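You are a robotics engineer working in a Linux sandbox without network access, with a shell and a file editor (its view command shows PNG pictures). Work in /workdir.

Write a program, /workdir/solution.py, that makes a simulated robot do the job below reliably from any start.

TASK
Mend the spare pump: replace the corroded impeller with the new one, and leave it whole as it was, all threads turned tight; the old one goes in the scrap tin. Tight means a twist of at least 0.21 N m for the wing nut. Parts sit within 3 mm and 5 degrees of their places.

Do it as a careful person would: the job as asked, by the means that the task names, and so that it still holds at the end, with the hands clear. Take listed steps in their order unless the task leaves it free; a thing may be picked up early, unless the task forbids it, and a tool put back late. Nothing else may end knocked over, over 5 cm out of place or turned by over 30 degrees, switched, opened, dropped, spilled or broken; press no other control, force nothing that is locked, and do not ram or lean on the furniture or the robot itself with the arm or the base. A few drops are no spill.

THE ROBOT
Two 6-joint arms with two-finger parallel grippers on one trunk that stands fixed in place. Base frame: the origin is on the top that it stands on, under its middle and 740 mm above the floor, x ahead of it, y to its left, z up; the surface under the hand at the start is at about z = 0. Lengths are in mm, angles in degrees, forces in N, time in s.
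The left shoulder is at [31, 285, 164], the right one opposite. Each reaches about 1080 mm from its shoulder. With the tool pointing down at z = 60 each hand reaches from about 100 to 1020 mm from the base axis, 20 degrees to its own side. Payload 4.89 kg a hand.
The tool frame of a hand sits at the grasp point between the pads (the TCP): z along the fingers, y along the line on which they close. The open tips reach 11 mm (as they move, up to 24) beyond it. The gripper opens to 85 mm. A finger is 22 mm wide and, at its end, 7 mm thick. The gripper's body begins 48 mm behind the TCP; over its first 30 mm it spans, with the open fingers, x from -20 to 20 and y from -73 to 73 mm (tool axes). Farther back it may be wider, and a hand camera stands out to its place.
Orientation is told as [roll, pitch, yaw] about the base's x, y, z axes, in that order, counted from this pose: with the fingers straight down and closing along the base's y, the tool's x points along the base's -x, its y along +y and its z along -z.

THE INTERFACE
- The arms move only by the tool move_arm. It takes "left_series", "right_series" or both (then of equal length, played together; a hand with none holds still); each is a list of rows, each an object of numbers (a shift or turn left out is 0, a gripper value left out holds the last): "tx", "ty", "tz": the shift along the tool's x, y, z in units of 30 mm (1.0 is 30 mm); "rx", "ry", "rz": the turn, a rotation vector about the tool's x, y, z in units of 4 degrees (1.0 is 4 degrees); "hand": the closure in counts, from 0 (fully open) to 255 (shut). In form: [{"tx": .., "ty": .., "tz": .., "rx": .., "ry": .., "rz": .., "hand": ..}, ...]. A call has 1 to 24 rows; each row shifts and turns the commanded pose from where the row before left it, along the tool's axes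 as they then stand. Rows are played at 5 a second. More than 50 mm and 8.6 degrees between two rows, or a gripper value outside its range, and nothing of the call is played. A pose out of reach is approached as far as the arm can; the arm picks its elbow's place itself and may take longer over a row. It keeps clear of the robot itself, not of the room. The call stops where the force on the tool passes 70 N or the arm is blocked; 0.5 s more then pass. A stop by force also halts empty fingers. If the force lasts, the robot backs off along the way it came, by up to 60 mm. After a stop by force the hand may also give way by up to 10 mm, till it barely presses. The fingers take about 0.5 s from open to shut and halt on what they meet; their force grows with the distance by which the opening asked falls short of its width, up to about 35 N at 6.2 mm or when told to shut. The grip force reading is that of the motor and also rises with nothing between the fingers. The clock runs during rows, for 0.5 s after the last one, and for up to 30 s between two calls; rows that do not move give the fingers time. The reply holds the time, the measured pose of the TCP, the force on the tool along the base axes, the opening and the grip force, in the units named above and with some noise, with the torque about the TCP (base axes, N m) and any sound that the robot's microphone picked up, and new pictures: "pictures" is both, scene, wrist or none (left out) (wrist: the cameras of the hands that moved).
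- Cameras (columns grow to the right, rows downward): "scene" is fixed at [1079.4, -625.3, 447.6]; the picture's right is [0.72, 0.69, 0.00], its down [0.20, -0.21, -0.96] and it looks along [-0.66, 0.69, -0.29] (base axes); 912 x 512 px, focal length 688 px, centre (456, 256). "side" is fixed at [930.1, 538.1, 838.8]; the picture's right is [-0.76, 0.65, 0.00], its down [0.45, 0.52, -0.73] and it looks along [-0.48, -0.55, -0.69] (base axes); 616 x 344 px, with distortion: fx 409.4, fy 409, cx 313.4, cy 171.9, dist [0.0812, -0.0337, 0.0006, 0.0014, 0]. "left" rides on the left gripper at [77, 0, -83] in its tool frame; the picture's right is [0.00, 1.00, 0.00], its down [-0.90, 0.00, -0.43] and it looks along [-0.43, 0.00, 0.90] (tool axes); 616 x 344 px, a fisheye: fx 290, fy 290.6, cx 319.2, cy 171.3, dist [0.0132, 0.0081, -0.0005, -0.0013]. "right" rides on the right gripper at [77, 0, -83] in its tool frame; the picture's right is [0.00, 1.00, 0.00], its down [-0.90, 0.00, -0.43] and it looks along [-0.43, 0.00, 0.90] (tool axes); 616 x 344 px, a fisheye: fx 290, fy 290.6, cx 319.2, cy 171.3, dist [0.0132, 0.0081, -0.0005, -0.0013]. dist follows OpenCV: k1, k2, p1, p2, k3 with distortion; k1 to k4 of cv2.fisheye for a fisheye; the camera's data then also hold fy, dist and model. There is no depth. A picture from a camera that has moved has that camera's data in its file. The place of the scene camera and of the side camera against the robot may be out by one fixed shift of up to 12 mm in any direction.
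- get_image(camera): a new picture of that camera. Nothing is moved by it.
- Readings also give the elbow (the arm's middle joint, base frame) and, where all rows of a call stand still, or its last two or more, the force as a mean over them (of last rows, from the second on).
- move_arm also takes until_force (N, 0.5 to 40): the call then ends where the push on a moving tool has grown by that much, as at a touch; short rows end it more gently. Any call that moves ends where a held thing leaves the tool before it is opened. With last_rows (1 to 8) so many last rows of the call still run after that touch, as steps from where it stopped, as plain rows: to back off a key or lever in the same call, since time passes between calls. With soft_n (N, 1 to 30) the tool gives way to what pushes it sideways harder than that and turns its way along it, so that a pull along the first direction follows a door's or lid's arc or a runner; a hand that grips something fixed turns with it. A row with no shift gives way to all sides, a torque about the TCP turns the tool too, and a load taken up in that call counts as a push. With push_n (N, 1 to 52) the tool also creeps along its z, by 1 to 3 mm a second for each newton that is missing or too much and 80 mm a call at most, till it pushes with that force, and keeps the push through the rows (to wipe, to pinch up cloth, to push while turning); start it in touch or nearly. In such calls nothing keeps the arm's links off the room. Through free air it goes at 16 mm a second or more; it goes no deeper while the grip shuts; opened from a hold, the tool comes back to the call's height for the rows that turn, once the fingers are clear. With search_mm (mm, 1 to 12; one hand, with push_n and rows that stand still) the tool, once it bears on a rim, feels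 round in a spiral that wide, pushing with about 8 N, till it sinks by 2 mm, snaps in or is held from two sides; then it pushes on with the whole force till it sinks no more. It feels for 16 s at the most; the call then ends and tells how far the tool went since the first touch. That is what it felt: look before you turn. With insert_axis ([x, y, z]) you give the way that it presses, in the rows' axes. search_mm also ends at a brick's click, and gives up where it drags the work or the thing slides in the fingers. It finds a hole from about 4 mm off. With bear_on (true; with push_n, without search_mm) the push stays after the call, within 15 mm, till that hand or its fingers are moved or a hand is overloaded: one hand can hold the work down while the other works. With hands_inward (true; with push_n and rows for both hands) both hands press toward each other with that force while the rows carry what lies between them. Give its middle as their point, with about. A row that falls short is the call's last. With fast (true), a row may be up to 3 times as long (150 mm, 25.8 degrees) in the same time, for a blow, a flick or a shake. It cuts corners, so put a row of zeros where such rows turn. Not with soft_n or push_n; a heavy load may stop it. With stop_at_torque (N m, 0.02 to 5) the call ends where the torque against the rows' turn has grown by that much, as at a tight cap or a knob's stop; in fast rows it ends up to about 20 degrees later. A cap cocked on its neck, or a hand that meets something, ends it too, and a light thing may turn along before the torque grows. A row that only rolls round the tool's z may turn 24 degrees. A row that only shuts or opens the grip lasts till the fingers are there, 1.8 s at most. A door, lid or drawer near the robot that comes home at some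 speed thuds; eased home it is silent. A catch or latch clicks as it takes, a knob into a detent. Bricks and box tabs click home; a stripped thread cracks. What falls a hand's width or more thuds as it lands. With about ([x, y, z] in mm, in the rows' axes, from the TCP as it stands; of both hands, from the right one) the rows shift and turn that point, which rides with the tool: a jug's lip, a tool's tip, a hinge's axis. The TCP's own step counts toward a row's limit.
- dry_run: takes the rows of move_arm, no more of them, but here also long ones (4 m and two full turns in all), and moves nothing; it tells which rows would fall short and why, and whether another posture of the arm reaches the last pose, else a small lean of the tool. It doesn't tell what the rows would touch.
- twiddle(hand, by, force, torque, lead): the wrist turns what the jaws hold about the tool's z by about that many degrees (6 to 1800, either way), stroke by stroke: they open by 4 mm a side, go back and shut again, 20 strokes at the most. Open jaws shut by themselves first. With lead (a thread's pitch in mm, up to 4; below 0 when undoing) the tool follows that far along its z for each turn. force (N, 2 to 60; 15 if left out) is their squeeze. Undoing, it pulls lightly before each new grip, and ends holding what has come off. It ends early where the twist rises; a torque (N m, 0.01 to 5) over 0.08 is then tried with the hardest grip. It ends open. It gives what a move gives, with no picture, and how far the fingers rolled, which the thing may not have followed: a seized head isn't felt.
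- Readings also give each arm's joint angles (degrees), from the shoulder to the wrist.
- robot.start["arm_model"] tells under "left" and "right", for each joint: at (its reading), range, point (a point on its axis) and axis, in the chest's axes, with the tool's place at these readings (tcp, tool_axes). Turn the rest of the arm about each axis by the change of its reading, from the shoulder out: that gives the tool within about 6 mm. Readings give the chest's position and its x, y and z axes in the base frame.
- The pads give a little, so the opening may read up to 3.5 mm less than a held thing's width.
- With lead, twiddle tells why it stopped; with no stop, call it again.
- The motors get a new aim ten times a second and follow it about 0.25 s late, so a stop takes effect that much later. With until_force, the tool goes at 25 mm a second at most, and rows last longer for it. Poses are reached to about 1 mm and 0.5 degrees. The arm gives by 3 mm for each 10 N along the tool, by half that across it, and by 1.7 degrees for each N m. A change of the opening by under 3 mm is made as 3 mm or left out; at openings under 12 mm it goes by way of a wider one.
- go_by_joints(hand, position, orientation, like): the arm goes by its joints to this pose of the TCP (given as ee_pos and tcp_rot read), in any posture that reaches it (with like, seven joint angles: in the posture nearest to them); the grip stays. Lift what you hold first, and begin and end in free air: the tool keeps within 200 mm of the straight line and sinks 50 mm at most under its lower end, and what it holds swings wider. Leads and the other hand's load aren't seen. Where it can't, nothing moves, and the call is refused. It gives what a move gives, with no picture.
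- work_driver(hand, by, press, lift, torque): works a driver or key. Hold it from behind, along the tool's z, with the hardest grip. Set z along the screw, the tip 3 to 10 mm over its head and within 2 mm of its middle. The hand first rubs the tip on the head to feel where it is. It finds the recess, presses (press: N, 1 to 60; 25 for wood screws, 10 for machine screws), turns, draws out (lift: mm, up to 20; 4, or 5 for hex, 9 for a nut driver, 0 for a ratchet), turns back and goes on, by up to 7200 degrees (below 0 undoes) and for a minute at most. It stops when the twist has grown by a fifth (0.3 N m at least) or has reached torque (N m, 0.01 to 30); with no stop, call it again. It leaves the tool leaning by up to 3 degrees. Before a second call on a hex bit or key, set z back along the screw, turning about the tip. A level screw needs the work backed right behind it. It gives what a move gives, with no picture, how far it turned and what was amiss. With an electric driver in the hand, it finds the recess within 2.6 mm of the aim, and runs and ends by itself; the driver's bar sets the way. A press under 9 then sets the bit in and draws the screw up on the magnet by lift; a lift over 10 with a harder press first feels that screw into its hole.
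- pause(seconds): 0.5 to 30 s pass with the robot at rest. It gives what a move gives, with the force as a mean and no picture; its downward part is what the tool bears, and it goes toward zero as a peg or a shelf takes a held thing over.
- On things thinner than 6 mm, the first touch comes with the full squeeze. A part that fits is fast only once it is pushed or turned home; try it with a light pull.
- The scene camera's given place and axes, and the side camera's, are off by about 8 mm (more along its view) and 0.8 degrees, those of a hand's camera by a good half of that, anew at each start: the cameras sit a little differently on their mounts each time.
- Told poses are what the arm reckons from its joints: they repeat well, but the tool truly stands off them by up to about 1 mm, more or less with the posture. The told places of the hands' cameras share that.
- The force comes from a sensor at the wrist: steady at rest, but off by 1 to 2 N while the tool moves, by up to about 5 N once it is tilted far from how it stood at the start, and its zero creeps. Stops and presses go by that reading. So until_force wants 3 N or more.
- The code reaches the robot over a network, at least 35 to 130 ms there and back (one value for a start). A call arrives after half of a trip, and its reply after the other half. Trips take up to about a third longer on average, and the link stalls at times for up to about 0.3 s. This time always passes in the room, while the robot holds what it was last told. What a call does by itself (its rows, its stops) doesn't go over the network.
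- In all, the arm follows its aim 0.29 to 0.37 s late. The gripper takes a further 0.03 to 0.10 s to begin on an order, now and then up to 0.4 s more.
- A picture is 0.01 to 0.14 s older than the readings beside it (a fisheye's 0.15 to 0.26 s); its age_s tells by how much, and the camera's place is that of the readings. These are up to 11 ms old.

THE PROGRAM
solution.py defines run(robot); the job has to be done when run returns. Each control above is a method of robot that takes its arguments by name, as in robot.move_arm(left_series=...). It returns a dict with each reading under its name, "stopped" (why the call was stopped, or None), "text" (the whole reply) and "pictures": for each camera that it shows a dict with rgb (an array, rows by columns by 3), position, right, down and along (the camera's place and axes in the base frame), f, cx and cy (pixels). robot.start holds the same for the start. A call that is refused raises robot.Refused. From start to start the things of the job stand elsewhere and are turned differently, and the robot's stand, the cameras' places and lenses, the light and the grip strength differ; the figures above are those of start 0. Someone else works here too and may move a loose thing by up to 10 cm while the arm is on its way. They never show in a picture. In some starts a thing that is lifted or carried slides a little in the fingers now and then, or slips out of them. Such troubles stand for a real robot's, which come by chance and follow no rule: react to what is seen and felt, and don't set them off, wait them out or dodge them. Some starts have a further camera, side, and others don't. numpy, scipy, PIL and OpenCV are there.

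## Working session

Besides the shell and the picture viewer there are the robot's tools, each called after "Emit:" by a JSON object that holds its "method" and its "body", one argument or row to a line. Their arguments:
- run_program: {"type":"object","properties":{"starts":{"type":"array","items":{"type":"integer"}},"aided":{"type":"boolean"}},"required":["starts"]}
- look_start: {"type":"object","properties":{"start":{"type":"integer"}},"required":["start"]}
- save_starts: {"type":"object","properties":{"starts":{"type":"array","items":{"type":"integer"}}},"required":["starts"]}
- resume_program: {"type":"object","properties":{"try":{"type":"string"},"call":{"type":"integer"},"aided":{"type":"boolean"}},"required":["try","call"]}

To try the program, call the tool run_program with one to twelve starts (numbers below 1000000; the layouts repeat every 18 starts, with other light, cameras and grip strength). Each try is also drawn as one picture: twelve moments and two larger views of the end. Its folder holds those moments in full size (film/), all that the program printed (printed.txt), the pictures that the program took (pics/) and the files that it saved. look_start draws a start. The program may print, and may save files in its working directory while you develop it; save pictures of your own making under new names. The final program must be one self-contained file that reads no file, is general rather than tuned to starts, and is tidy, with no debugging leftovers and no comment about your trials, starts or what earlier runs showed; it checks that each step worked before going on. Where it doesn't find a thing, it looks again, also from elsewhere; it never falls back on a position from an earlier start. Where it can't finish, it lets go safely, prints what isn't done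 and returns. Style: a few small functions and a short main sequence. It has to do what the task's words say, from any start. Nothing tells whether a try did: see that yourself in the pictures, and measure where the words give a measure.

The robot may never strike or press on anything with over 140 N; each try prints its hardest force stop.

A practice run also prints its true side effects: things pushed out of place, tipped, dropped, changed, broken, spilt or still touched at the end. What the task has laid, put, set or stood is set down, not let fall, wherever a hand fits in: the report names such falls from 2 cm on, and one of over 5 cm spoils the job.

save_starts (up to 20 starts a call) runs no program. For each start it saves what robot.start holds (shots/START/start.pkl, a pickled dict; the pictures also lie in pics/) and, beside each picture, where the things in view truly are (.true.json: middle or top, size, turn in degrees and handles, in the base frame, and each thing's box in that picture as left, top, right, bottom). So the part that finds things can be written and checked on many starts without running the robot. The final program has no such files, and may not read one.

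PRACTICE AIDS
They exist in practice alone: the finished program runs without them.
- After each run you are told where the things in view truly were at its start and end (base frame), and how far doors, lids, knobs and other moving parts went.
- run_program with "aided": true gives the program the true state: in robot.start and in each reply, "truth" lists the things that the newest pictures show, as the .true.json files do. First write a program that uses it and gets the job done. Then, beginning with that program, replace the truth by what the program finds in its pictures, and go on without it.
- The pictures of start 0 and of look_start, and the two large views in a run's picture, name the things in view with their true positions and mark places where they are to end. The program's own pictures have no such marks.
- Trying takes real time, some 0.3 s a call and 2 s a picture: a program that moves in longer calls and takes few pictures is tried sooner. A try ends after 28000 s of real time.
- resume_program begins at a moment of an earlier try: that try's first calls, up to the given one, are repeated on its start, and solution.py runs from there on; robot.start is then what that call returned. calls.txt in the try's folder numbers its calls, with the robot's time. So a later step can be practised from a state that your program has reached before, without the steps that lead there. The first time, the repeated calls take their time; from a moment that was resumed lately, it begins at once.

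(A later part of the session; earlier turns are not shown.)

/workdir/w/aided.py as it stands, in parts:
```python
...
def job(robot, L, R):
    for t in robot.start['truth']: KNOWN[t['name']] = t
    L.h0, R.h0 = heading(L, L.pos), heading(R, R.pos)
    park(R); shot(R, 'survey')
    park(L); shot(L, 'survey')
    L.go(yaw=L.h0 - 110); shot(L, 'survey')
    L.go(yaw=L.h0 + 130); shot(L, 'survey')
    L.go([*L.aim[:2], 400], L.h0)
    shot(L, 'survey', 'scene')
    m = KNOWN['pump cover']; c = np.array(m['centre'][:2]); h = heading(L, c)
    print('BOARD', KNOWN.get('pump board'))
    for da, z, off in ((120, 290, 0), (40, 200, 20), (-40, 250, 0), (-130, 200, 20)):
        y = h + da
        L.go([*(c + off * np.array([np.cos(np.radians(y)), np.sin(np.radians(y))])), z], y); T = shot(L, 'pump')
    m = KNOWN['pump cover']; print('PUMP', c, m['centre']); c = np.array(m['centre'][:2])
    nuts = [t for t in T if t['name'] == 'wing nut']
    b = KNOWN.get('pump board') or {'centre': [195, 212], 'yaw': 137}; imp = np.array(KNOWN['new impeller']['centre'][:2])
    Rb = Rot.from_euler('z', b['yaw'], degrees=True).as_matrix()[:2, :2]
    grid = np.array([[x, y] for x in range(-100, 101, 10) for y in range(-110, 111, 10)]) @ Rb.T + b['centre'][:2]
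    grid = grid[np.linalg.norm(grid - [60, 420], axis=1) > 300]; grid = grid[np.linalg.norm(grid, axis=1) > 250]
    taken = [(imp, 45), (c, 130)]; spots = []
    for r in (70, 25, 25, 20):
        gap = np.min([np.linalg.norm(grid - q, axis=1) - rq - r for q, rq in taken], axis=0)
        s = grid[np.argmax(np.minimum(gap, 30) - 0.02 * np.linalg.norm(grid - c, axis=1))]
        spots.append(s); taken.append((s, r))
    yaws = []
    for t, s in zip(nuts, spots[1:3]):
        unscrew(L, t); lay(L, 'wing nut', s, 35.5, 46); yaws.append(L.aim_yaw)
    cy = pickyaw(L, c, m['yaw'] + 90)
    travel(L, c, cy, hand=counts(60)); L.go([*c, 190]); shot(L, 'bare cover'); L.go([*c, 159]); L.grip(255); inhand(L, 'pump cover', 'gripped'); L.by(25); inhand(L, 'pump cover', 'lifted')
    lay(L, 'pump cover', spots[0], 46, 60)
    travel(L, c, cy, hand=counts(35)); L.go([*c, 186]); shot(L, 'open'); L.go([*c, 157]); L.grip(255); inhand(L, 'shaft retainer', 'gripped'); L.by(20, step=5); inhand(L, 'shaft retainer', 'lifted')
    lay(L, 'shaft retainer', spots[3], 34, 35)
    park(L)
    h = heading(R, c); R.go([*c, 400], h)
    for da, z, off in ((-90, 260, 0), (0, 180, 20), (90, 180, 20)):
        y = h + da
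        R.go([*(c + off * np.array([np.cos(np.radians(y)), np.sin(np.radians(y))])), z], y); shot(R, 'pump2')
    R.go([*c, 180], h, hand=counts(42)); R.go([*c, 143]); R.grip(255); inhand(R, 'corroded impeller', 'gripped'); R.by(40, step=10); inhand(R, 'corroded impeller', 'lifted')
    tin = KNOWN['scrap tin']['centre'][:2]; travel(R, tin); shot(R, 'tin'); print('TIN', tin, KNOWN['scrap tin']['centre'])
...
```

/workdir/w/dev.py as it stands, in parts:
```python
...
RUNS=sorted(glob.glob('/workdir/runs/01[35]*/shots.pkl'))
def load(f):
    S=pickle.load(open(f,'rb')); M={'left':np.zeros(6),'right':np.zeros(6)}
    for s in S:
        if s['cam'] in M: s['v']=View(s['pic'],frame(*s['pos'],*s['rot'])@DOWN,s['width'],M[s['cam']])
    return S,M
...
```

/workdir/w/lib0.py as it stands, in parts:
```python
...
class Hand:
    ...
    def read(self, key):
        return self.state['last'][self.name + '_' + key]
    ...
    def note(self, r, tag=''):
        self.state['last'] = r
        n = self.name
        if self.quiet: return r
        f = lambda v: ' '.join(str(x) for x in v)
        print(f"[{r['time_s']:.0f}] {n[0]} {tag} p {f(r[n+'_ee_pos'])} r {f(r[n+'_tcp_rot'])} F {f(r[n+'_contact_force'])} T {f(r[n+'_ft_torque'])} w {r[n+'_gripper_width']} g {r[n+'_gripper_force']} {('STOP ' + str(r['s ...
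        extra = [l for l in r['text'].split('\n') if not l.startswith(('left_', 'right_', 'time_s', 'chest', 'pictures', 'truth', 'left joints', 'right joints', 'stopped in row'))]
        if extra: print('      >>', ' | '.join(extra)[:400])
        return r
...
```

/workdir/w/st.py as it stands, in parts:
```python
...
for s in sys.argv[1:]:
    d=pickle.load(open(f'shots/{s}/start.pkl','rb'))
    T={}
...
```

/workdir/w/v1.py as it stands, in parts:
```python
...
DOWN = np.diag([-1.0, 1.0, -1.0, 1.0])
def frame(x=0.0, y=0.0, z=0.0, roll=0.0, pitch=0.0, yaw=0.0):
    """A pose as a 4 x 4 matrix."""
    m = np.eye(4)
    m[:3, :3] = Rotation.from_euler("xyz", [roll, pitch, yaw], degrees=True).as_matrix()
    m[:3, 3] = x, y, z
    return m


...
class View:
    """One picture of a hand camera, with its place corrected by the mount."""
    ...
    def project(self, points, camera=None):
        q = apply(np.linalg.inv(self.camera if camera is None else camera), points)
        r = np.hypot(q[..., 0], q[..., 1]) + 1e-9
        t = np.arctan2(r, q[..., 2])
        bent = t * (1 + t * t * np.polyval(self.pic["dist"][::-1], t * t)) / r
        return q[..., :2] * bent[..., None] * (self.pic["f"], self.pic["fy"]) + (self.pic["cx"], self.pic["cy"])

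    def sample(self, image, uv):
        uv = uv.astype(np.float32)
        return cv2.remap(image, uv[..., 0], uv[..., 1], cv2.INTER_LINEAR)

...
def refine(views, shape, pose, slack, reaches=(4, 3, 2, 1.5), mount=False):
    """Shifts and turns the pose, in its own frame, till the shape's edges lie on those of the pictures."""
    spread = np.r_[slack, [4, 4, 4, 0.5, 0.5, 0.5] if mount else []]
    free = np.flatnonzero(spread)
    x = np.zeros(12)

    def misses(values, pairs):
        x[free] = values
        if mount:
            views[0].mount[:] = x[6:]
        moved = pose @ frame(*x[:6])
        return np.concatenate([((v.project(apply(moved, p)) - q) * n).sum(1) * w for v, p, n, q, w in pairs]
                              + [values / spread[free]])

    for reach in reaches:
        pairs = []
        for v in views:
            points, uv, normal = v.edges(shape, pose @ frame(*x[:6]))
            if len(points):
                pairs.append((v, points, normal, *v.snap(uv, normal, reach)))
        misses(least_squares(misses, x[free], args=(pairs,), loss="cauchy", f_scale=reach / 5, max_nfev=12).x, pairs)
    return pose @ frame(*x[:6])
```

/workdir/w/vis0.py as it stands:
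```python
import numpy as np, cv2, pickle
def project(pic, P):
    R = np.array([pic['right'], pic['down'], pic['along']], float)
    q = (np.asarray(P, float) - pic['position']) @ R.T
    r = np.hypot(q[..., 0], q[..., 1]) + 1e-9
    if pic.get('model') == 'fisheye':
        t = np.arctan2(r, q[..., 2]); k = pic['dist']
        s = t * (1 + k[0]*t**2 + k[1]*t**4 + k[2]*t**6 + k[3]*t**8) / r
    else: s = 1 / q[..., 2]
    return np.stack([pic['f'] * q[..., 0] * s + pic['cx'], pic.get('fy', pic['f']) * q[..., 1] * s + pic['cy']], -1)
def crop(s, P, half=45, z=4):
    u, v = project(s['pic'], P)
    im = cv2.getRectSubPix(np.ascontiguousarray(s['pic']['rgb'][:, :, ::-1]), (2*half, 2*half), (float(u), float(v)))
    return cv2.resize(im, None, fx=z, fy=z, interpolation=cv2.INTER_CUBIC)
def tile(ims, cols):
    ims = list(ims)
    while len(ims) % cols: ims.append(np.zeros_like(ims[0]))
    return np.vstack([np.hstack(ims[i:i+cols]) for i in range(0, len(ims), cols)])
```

View /workdir/w/s.png

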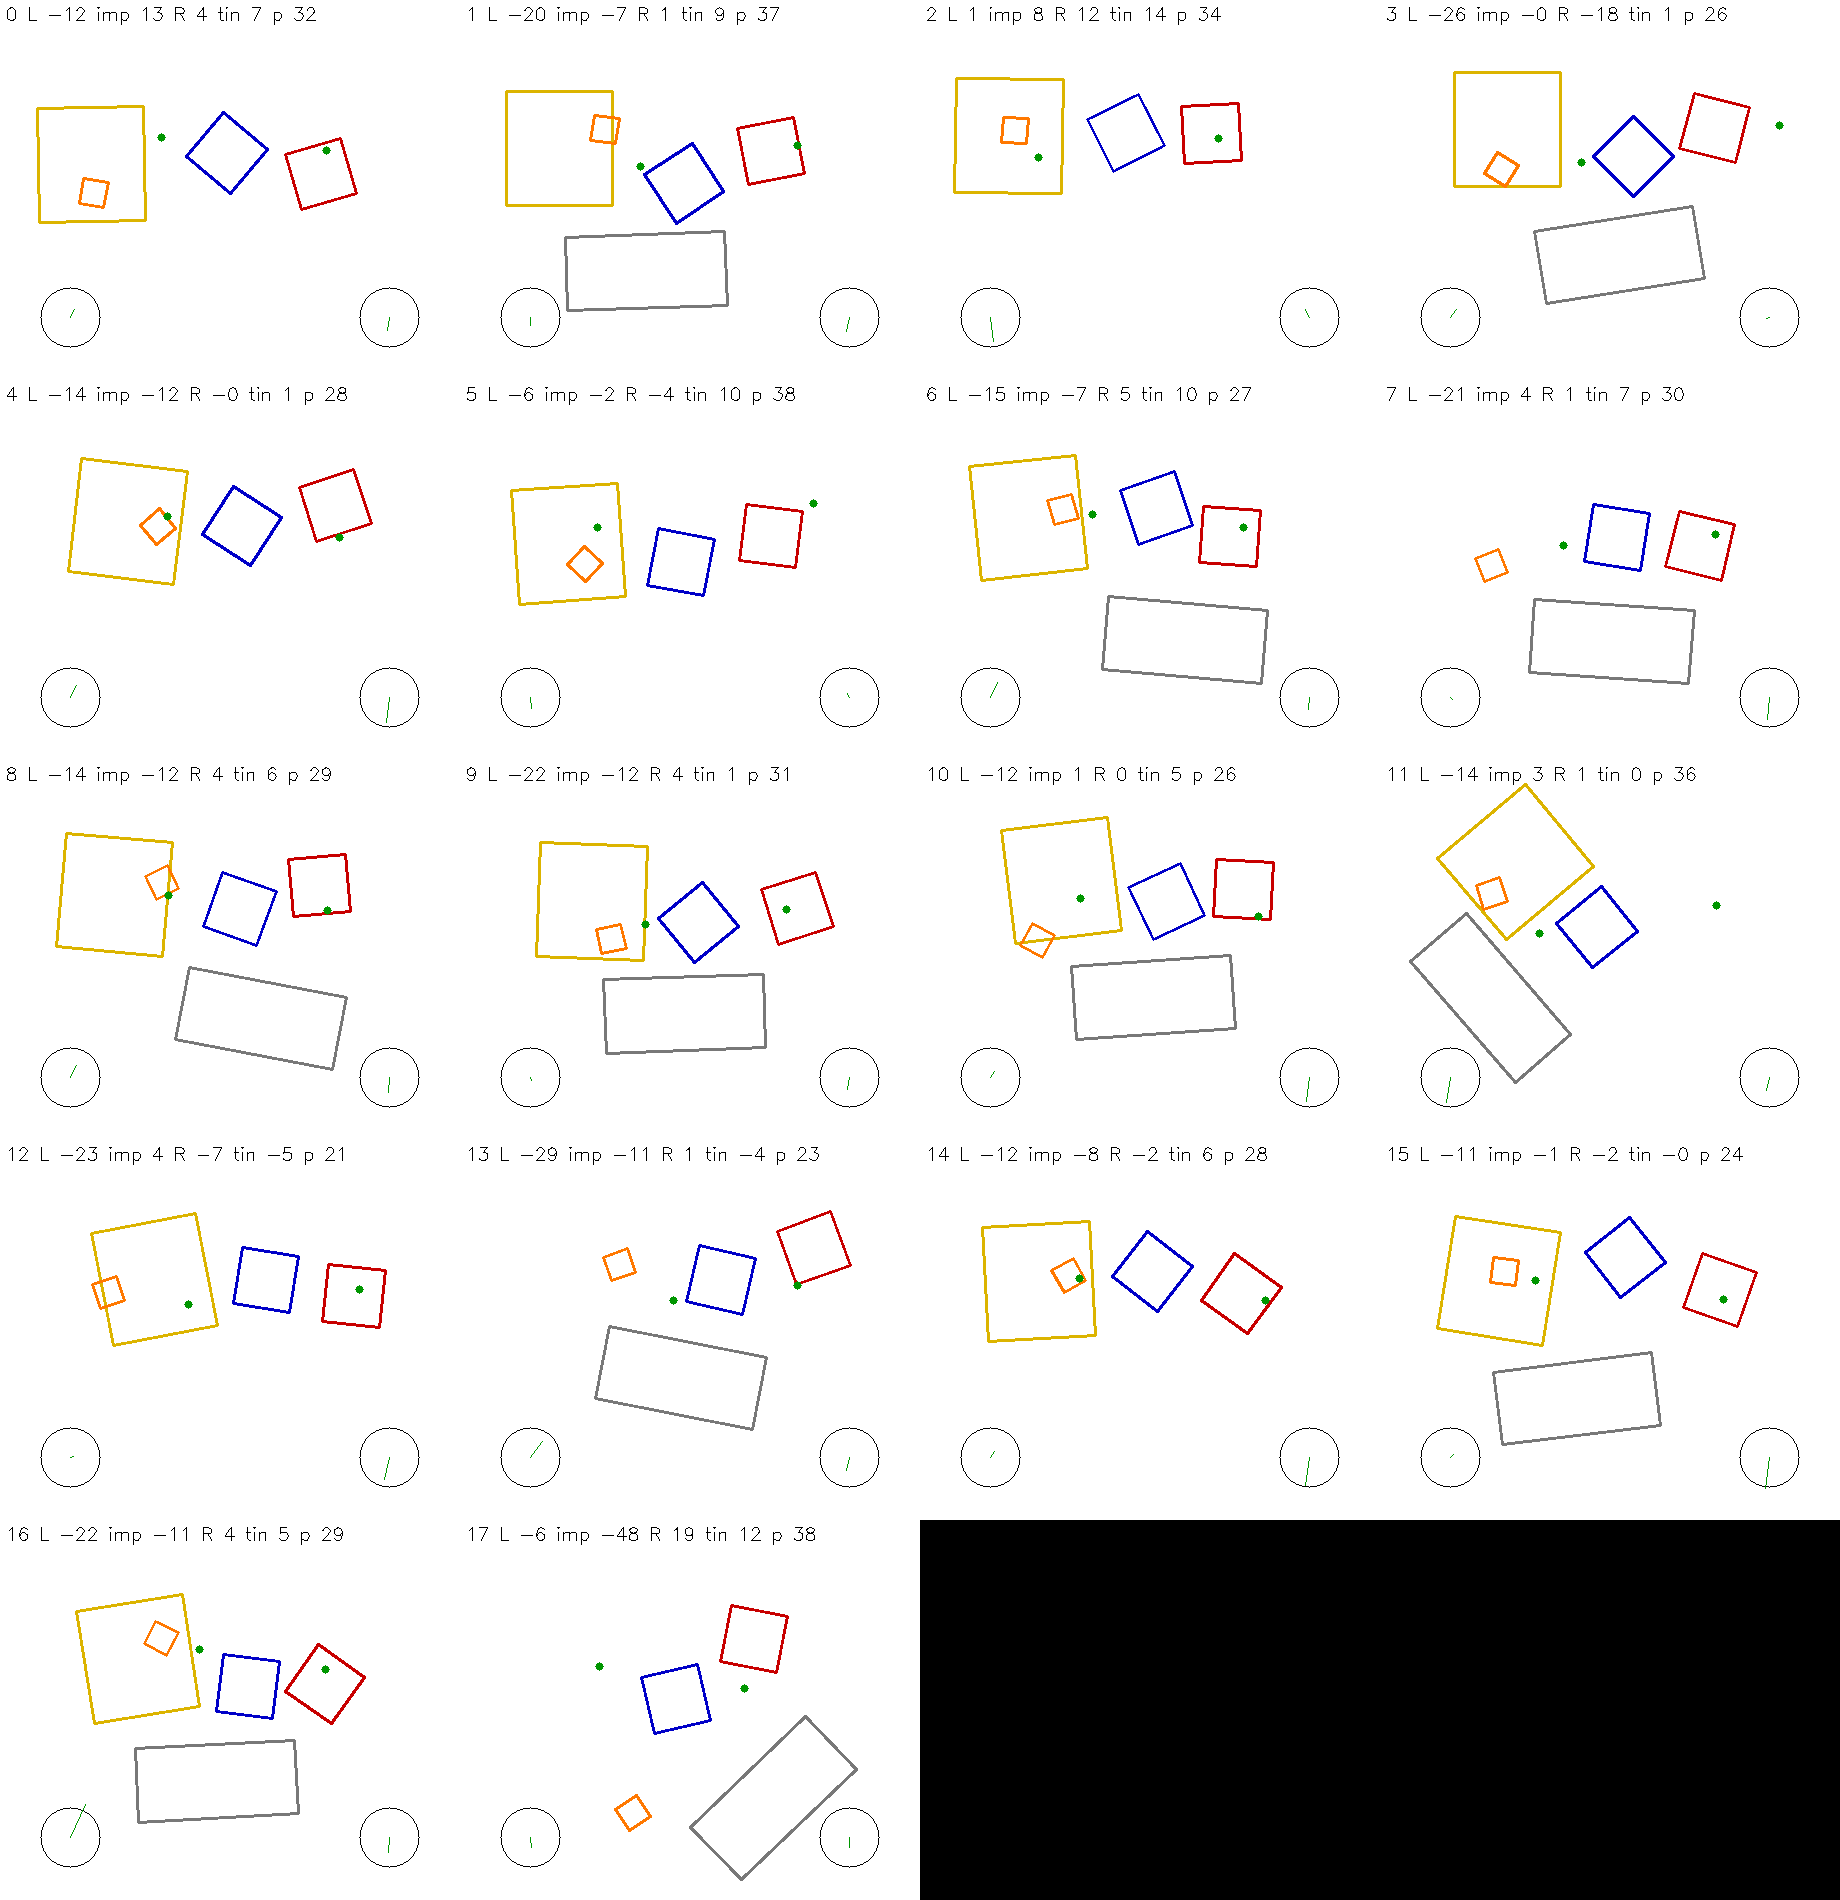

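```bash
cd /workdir; cat > w/c.py <<'E'
from dev import *
import json,matplotlib
matplotlib.use('Agg'); import matplotlib.pyplot as plt
D={}
def add(name,v,P,wb):
    uv=v.project(P); ok=((uv>3)&(uv<(612,340))).all(1)&~((uv[:,1]>200)&((uv[:,0]<250)|(uv[:,0]>390)))
    if ok.mean()<0.9: return
    c=v.sample(v.rgb,uv[ok][None])[0]+4
    c=np.log(np.median(c,0)); D.setdefault(name,[]).append([c[0]-c[1],c[2]-c[1],np.exp(c[1]),*wb])
ring=lambda r,z:np.array([[r*np.cos(a),r*np.sin(a),z] for a in np.arange(0,6.28,0.3)])
def things(v,T,skip=''):
    l=np.log(v.rgb+4); f=v.rgb[300:340,110:180].reshape(-1,3); f=np.log(np.median(f,0)+4); wb=(f[0]-f[1],f[2]-f[1])
    for t in T:
        if 'centre' not in t or t['name'] in skip: continue
        c=np.array(t['centre']); n=t['name']
        if n=='pump cover': add(n,v,c+ring(35,-10),wb)
        if 'impeller' in n: add(n,v,c+ring(20,-6),wb)
        if 'retainer' in n: add(n,v,c+ring(3,5),wb)
        if 'tin' in n: add(n,v,c+ring(45,-12),wb); add('table',v,c+ring(125,-16),wb)
        if 'board' in n: add(n,v,c+ring(70,4),wb)
for d in glob.glob('/workdir/shots/*'):
    st=pickle.load(open(d+'/start.pkl','rb'))
    for h in ('left','right'):
        v=View(st['pictures'][h],frame(*st[h+'_ee_pos'],*st[h+'_tcp_rot'])@DOWN,85,np.zeros(6))
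        for f in glob.glob(d+f'/pics/*{h}.true.json'):
            J=json.load(open(f)); J=J if isinstance(J,list) else J.get('things',J); things(v,J)
for f in RUNS:
    S,M=load(f)
    for s in S:
        if 'v' in s and 'held' not in s['tag']: things(s['v'],s['truth'])
fig,ax=plt.subplots(1,2,figsize=(18,9))
for n,a in D.items():
    a=np.array(a); ax[0].plot(a[:,0],a[:,1],'.',label=n); ax[1].plot(a[:,0]-a[:,3],a[:,1]-a[:,4],'.')
ax[0].legend(); ax[0].grid(); ax[1].grid(); ax[0].set_xlabel('log R/G'); ax[0].set_ylabel('log B/G'); plt.tight_layout(); plt.savefig('/workdir/w/s.png',dpi=80)
E
cd w; python3 c.py
```

```text
Traceback (most recent call last):
  File "/workdir/w/c.py", line 2, in <module>
    import json,matplotlib
ModuleNotFoundError: No module named 'matplotlib'
```

View /workdir/w/s.png

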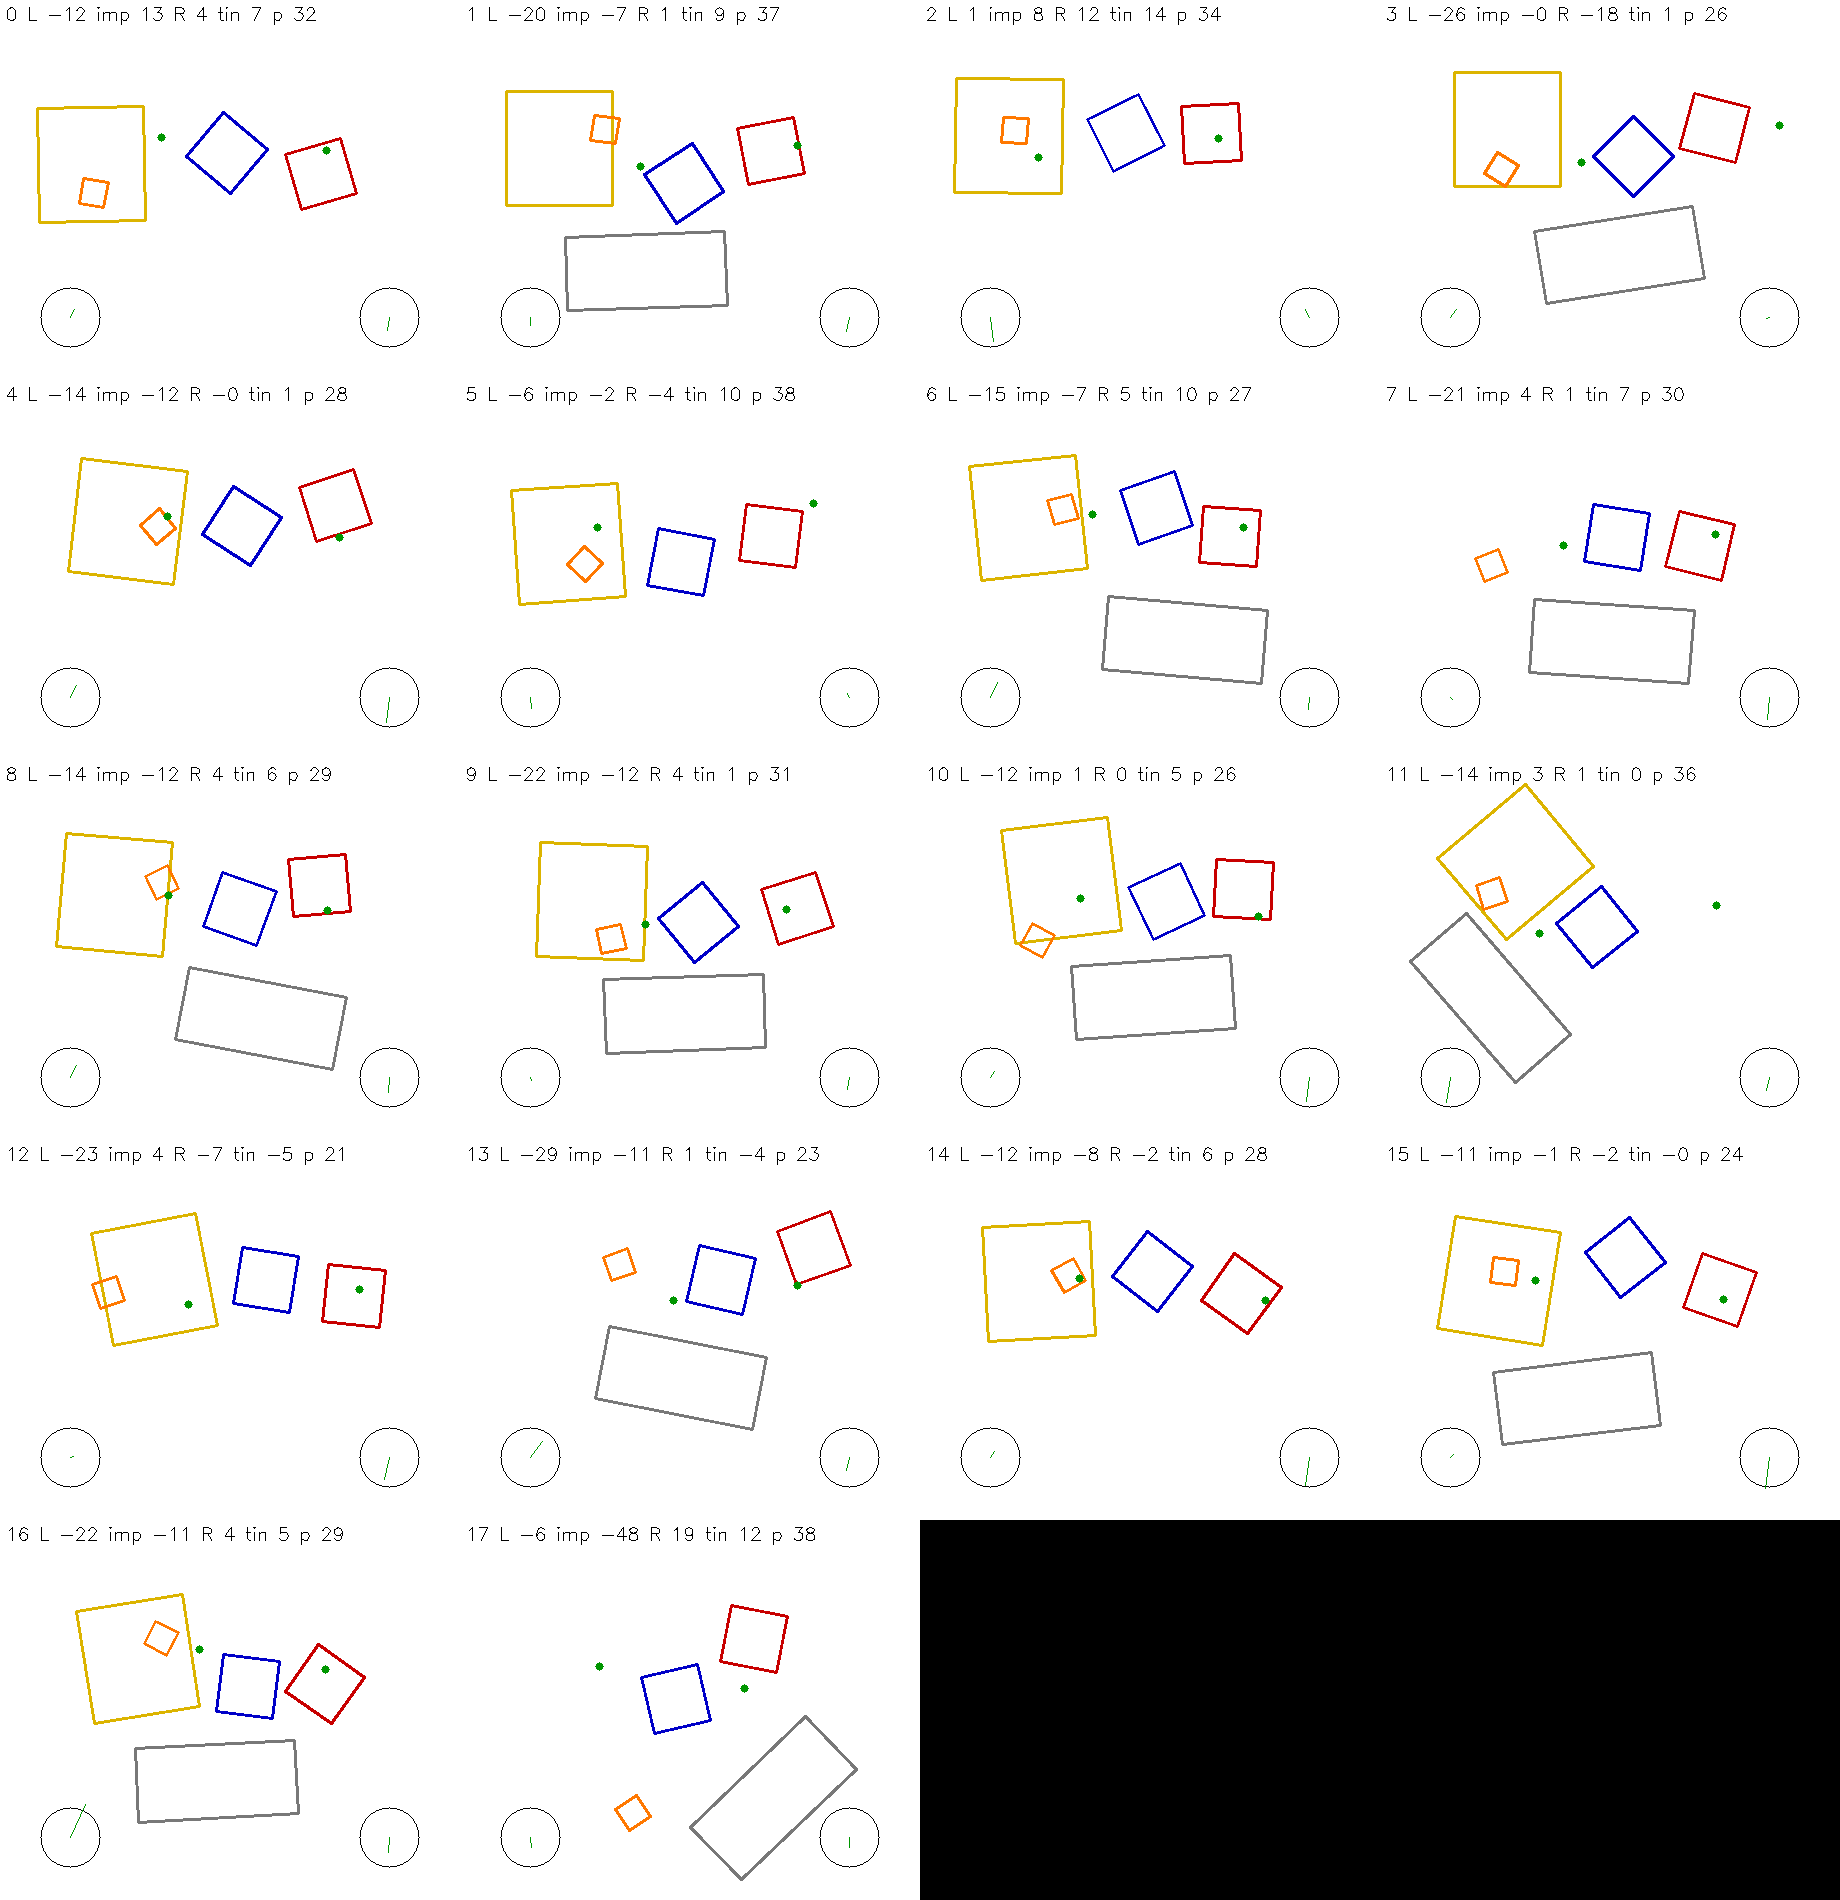

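```bash
cd /workdir/w; python3 - <<'E'
s=open('c.py').read()
s=s.replace("import json,matplotlib\nmatplotlib.use('Agg'); import matplotlib.pyplot as plt","import json")
s=s[:s.index('fig,ax')]+'''
for n,a in D.items():
    a=np.array(a); P=lambda x:np.percentile(x,[2,10,50,90,98]).round(2)
    print(n,len(a),'\\n  raw',P(a[:,0]),P(a[:,1]),P(a[:,2]).round(),'\\n  wb ',P(a[:,0]-a[:,3]),P(a[:,1]-a[:,4]))
'''
open('c.py','w').write(s)
E
python3 c.py
```

```text
new impeller 113 
  raw [-0.11 -0.01  0.23  0.41  0.45] [-1.64 -1.54 -1.07 -0.02  0.05] [ 49.  65. 130. 256. 259.] 
  wb  [-0.12 -0.07  0.19  0.36  0.38] [-1.57 -1.5  -0.98  0.06  0.08]
pump cover 143 
  raw [-0.12 -0.1  -0.03  0.09  0.11] [-0.1  -0.09  0.    0.06  0.07] [ 94. 107. 151. 199. 229.] 
  wb  [-0.15 -0.12 -0.08 -0.05 -0.02] [0.02 0.04 0.07 0.14 0.2 ]
scrap tin 80 
  raw [0.46 0.56 0.78 0.89 0.98] [-0.17 -0.1  -0.03  0.    0.02] [ 62.  71.  99. 128. 156.] 
  wb  [0.41 0.53 0.73 0.85 0.88] [-0.02 -0.01  0.03  0.07  0.09]
pump board 54 
  raw [-0.    0.02  0.16  0.31  0.32] [-0.47 -0.45 -0.38 -0.31 -0.24] [138. 150. 195. 253. 258.] 
  wb  [-0.08 -0.02  0.12  0.16  0.17] [-0.37 -0.36 -0.32 -0.21 -0.09]
table 38 
  raw [0.05 0.08 0.12 0.17 0.22] [-0.28 -0.25 -0.19 -0.15 -0.14] [119. 133. 157. 188. 218.] 
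  wb  [0.05 0.06 0.09 0.12 0.12] [-0.19 -0.18 -0.13 -0.07 -0.02]
sleeve board 12 
  raw [0.09 0.1  0.15 0.16 0.16] [-0.3  -0.27 -0.24 -0.24 -0.23] [145. 149. 174. 205. 225.] 
  wb  [-0.01  0.    0.02  0.11  0.15] [-0.17 -0.15 -0.08  0.    0.02]
shaft retainer 37 
  raw [0.01 0.35 0.55 0.69 0.72] [-0.93 -0.77 -0.66 -0.42 -0.29] [ 65.  83. 111. 179. 256.] 
  wb  [-0.06  0.25  0.46  0.56  0.6 ] [-0.75 -0.7  -0.54 -0.25 -0.15]
corroded impeller 43 
  raw [-0.53 -0.51 -0.44 -0.29 -0.26] [-0.28 -0.26 -0.16 -0.14 -0.12] [ 67.  78. 109. 168. 184.] 
  wb  [-0.56 -0.54 -0.49 -0.42 -0.32] [-0.16 -0.15 -0.11 -0.07 -0.04]
wick board 3 
  raw [0.13 0.14 0.14 0.18 0.19] [-0.41 -0.39 -0.26 -0.25 -0.25] [131. 131. 133. 166. 172.] 
  wb  [0.05 0.05 0.06 0.08 0.09] [-0.29 -0.26 -0.14 -0.13 -0.13]
```

```bash
cd /workdir/w; cat > e.py <<'E'
from dev import *
for f in RUNS:
    S,M=load(f); print(f,[ (s['tag'][:9],int(np.percentile(s['pic']['rgb'],90))) for s in S if s['tag'].startswith(('near','laid'))][:9])
names=set()
import json
for f in glob.glob('/workdir/shots/*/pics/*.true.json'):
    J=json.load(open(f)); J=J if isinstance(J,list) else J.get('things',J)
    for t in J: names.add((t['name'],f.split('/')[3]) if 'pump' not in t['name'] and t['name'] not in('wing nut','scrap tin','new impeller','spare scrap') else 0)
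for f in RUNS:
    for s in pickle.load(open(f,'rb')):
        for t in s['truth']:
            if t['name'].endswith('board') and t['name']!='pump board': names.add((t['name'],f[14:-10],str(t['centre']),str(t['size'])))
print(names)
ims=[]
for f in RUNS:
    S,M=load(f)
    for tag in ('survey','laid shaft retainer','near new impeller'):
        c=[s for s in S if s['tag']==tag and s['cam']=='left']
        if c and len(S)>30: ims.append(np.ascontiguousarray(c[0]['pic']['rgb'][:,:,::-1]))
cv2.imwrite('s.png',tile(ims,3))
E
python3 e.py
```

```text
/workdir/runs/013_start17/shots.pkl [('laid wing', 183), ('laid wing', 203), ('laid pump', 207), ('laid shaf', 199), ('laid corr', 152), ('near new ', 227), ('near shaf', 212), ('near pump', 213), ('near wing', 210)]
/workdir/runs/015_start1/shots.pkl [('laid wing', 229), ('laid wing', 214), ('laid pump', 173), ('laid shaf', 193)]
/workdir/runs/015_start11/shots.pkl [('laid wing', 237), ('laid wing', 254), ('laid pump', 238), ('laid shaf', 227), ('laid corr', 231), ('near new ', 237), ('near shaf', 215), ('near pump', 244)]
/workdir/runs/015_start12/shots.pkl [('laid wing', 193), ('laid wing', 200), ('laid pump', 187), ('laid shaf', 203), ('laid corr', 150), ('near new ', 207), ('near shaf', 208), ('near pump', 179), ('near wing', 186)]
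/workdir/runs/015_start15/shots.pkl [('laid wing', 231), ('laid wing', 253), ('laid pump', 211), ('laid shaf', 236), ('laid corr', 153), ('near new ', 230), ('near shaf', 236), ('near pump', 221), ('near wing', 210)]
/workdir/runs/015_start2/shots.pkl [('laid wing', 210), ('laid wing', 203)]
/workdir/runs/015_start3/shots.pkl [('laid wing', 148), ('laid wing', 165), ('laid pump', 150), ('laid shaf', 136), ('laid corr', 146), ('near new ', 136), ('near shaf', 150), ('near pump', 140), ('near wing', 133)]
{0, ('sleeve board', '015_start15', '[360.0, 135.0, -293.0]', '[280.0, 300.0, 34.0]'), ('sleeve board', '015_start3', '[360.0, 85.0, -293.0]', '[280.0, 300.0, 34.0]'), ('wick board', '015_start2', '[360.0, 475.0, -298.0]', '[280.0, 300.0, 23.0]'), ('sleeve board', '013_start17', '[159.0, -4.0, -293.0]', '[280.0, 300.0, 34.0]'), ('nozzle board', '015_start12', '[360.0, -495.0, -297.0]', '[280.0, 300.0, 25.0]'), ('wick board', '015_start15', '[360.0, 425.0, -298.0]', '[280.0, 300.0, 23.0]'), ('sleeve board', '015_start2', '[360.0, 185.0, -293.0]', '[280.0, 300.0, 34.0]'), ('wick board', '015_start3', '[360.0, 375.0, -298.0]', '[280.0, 300.0, 23.0]')}
```

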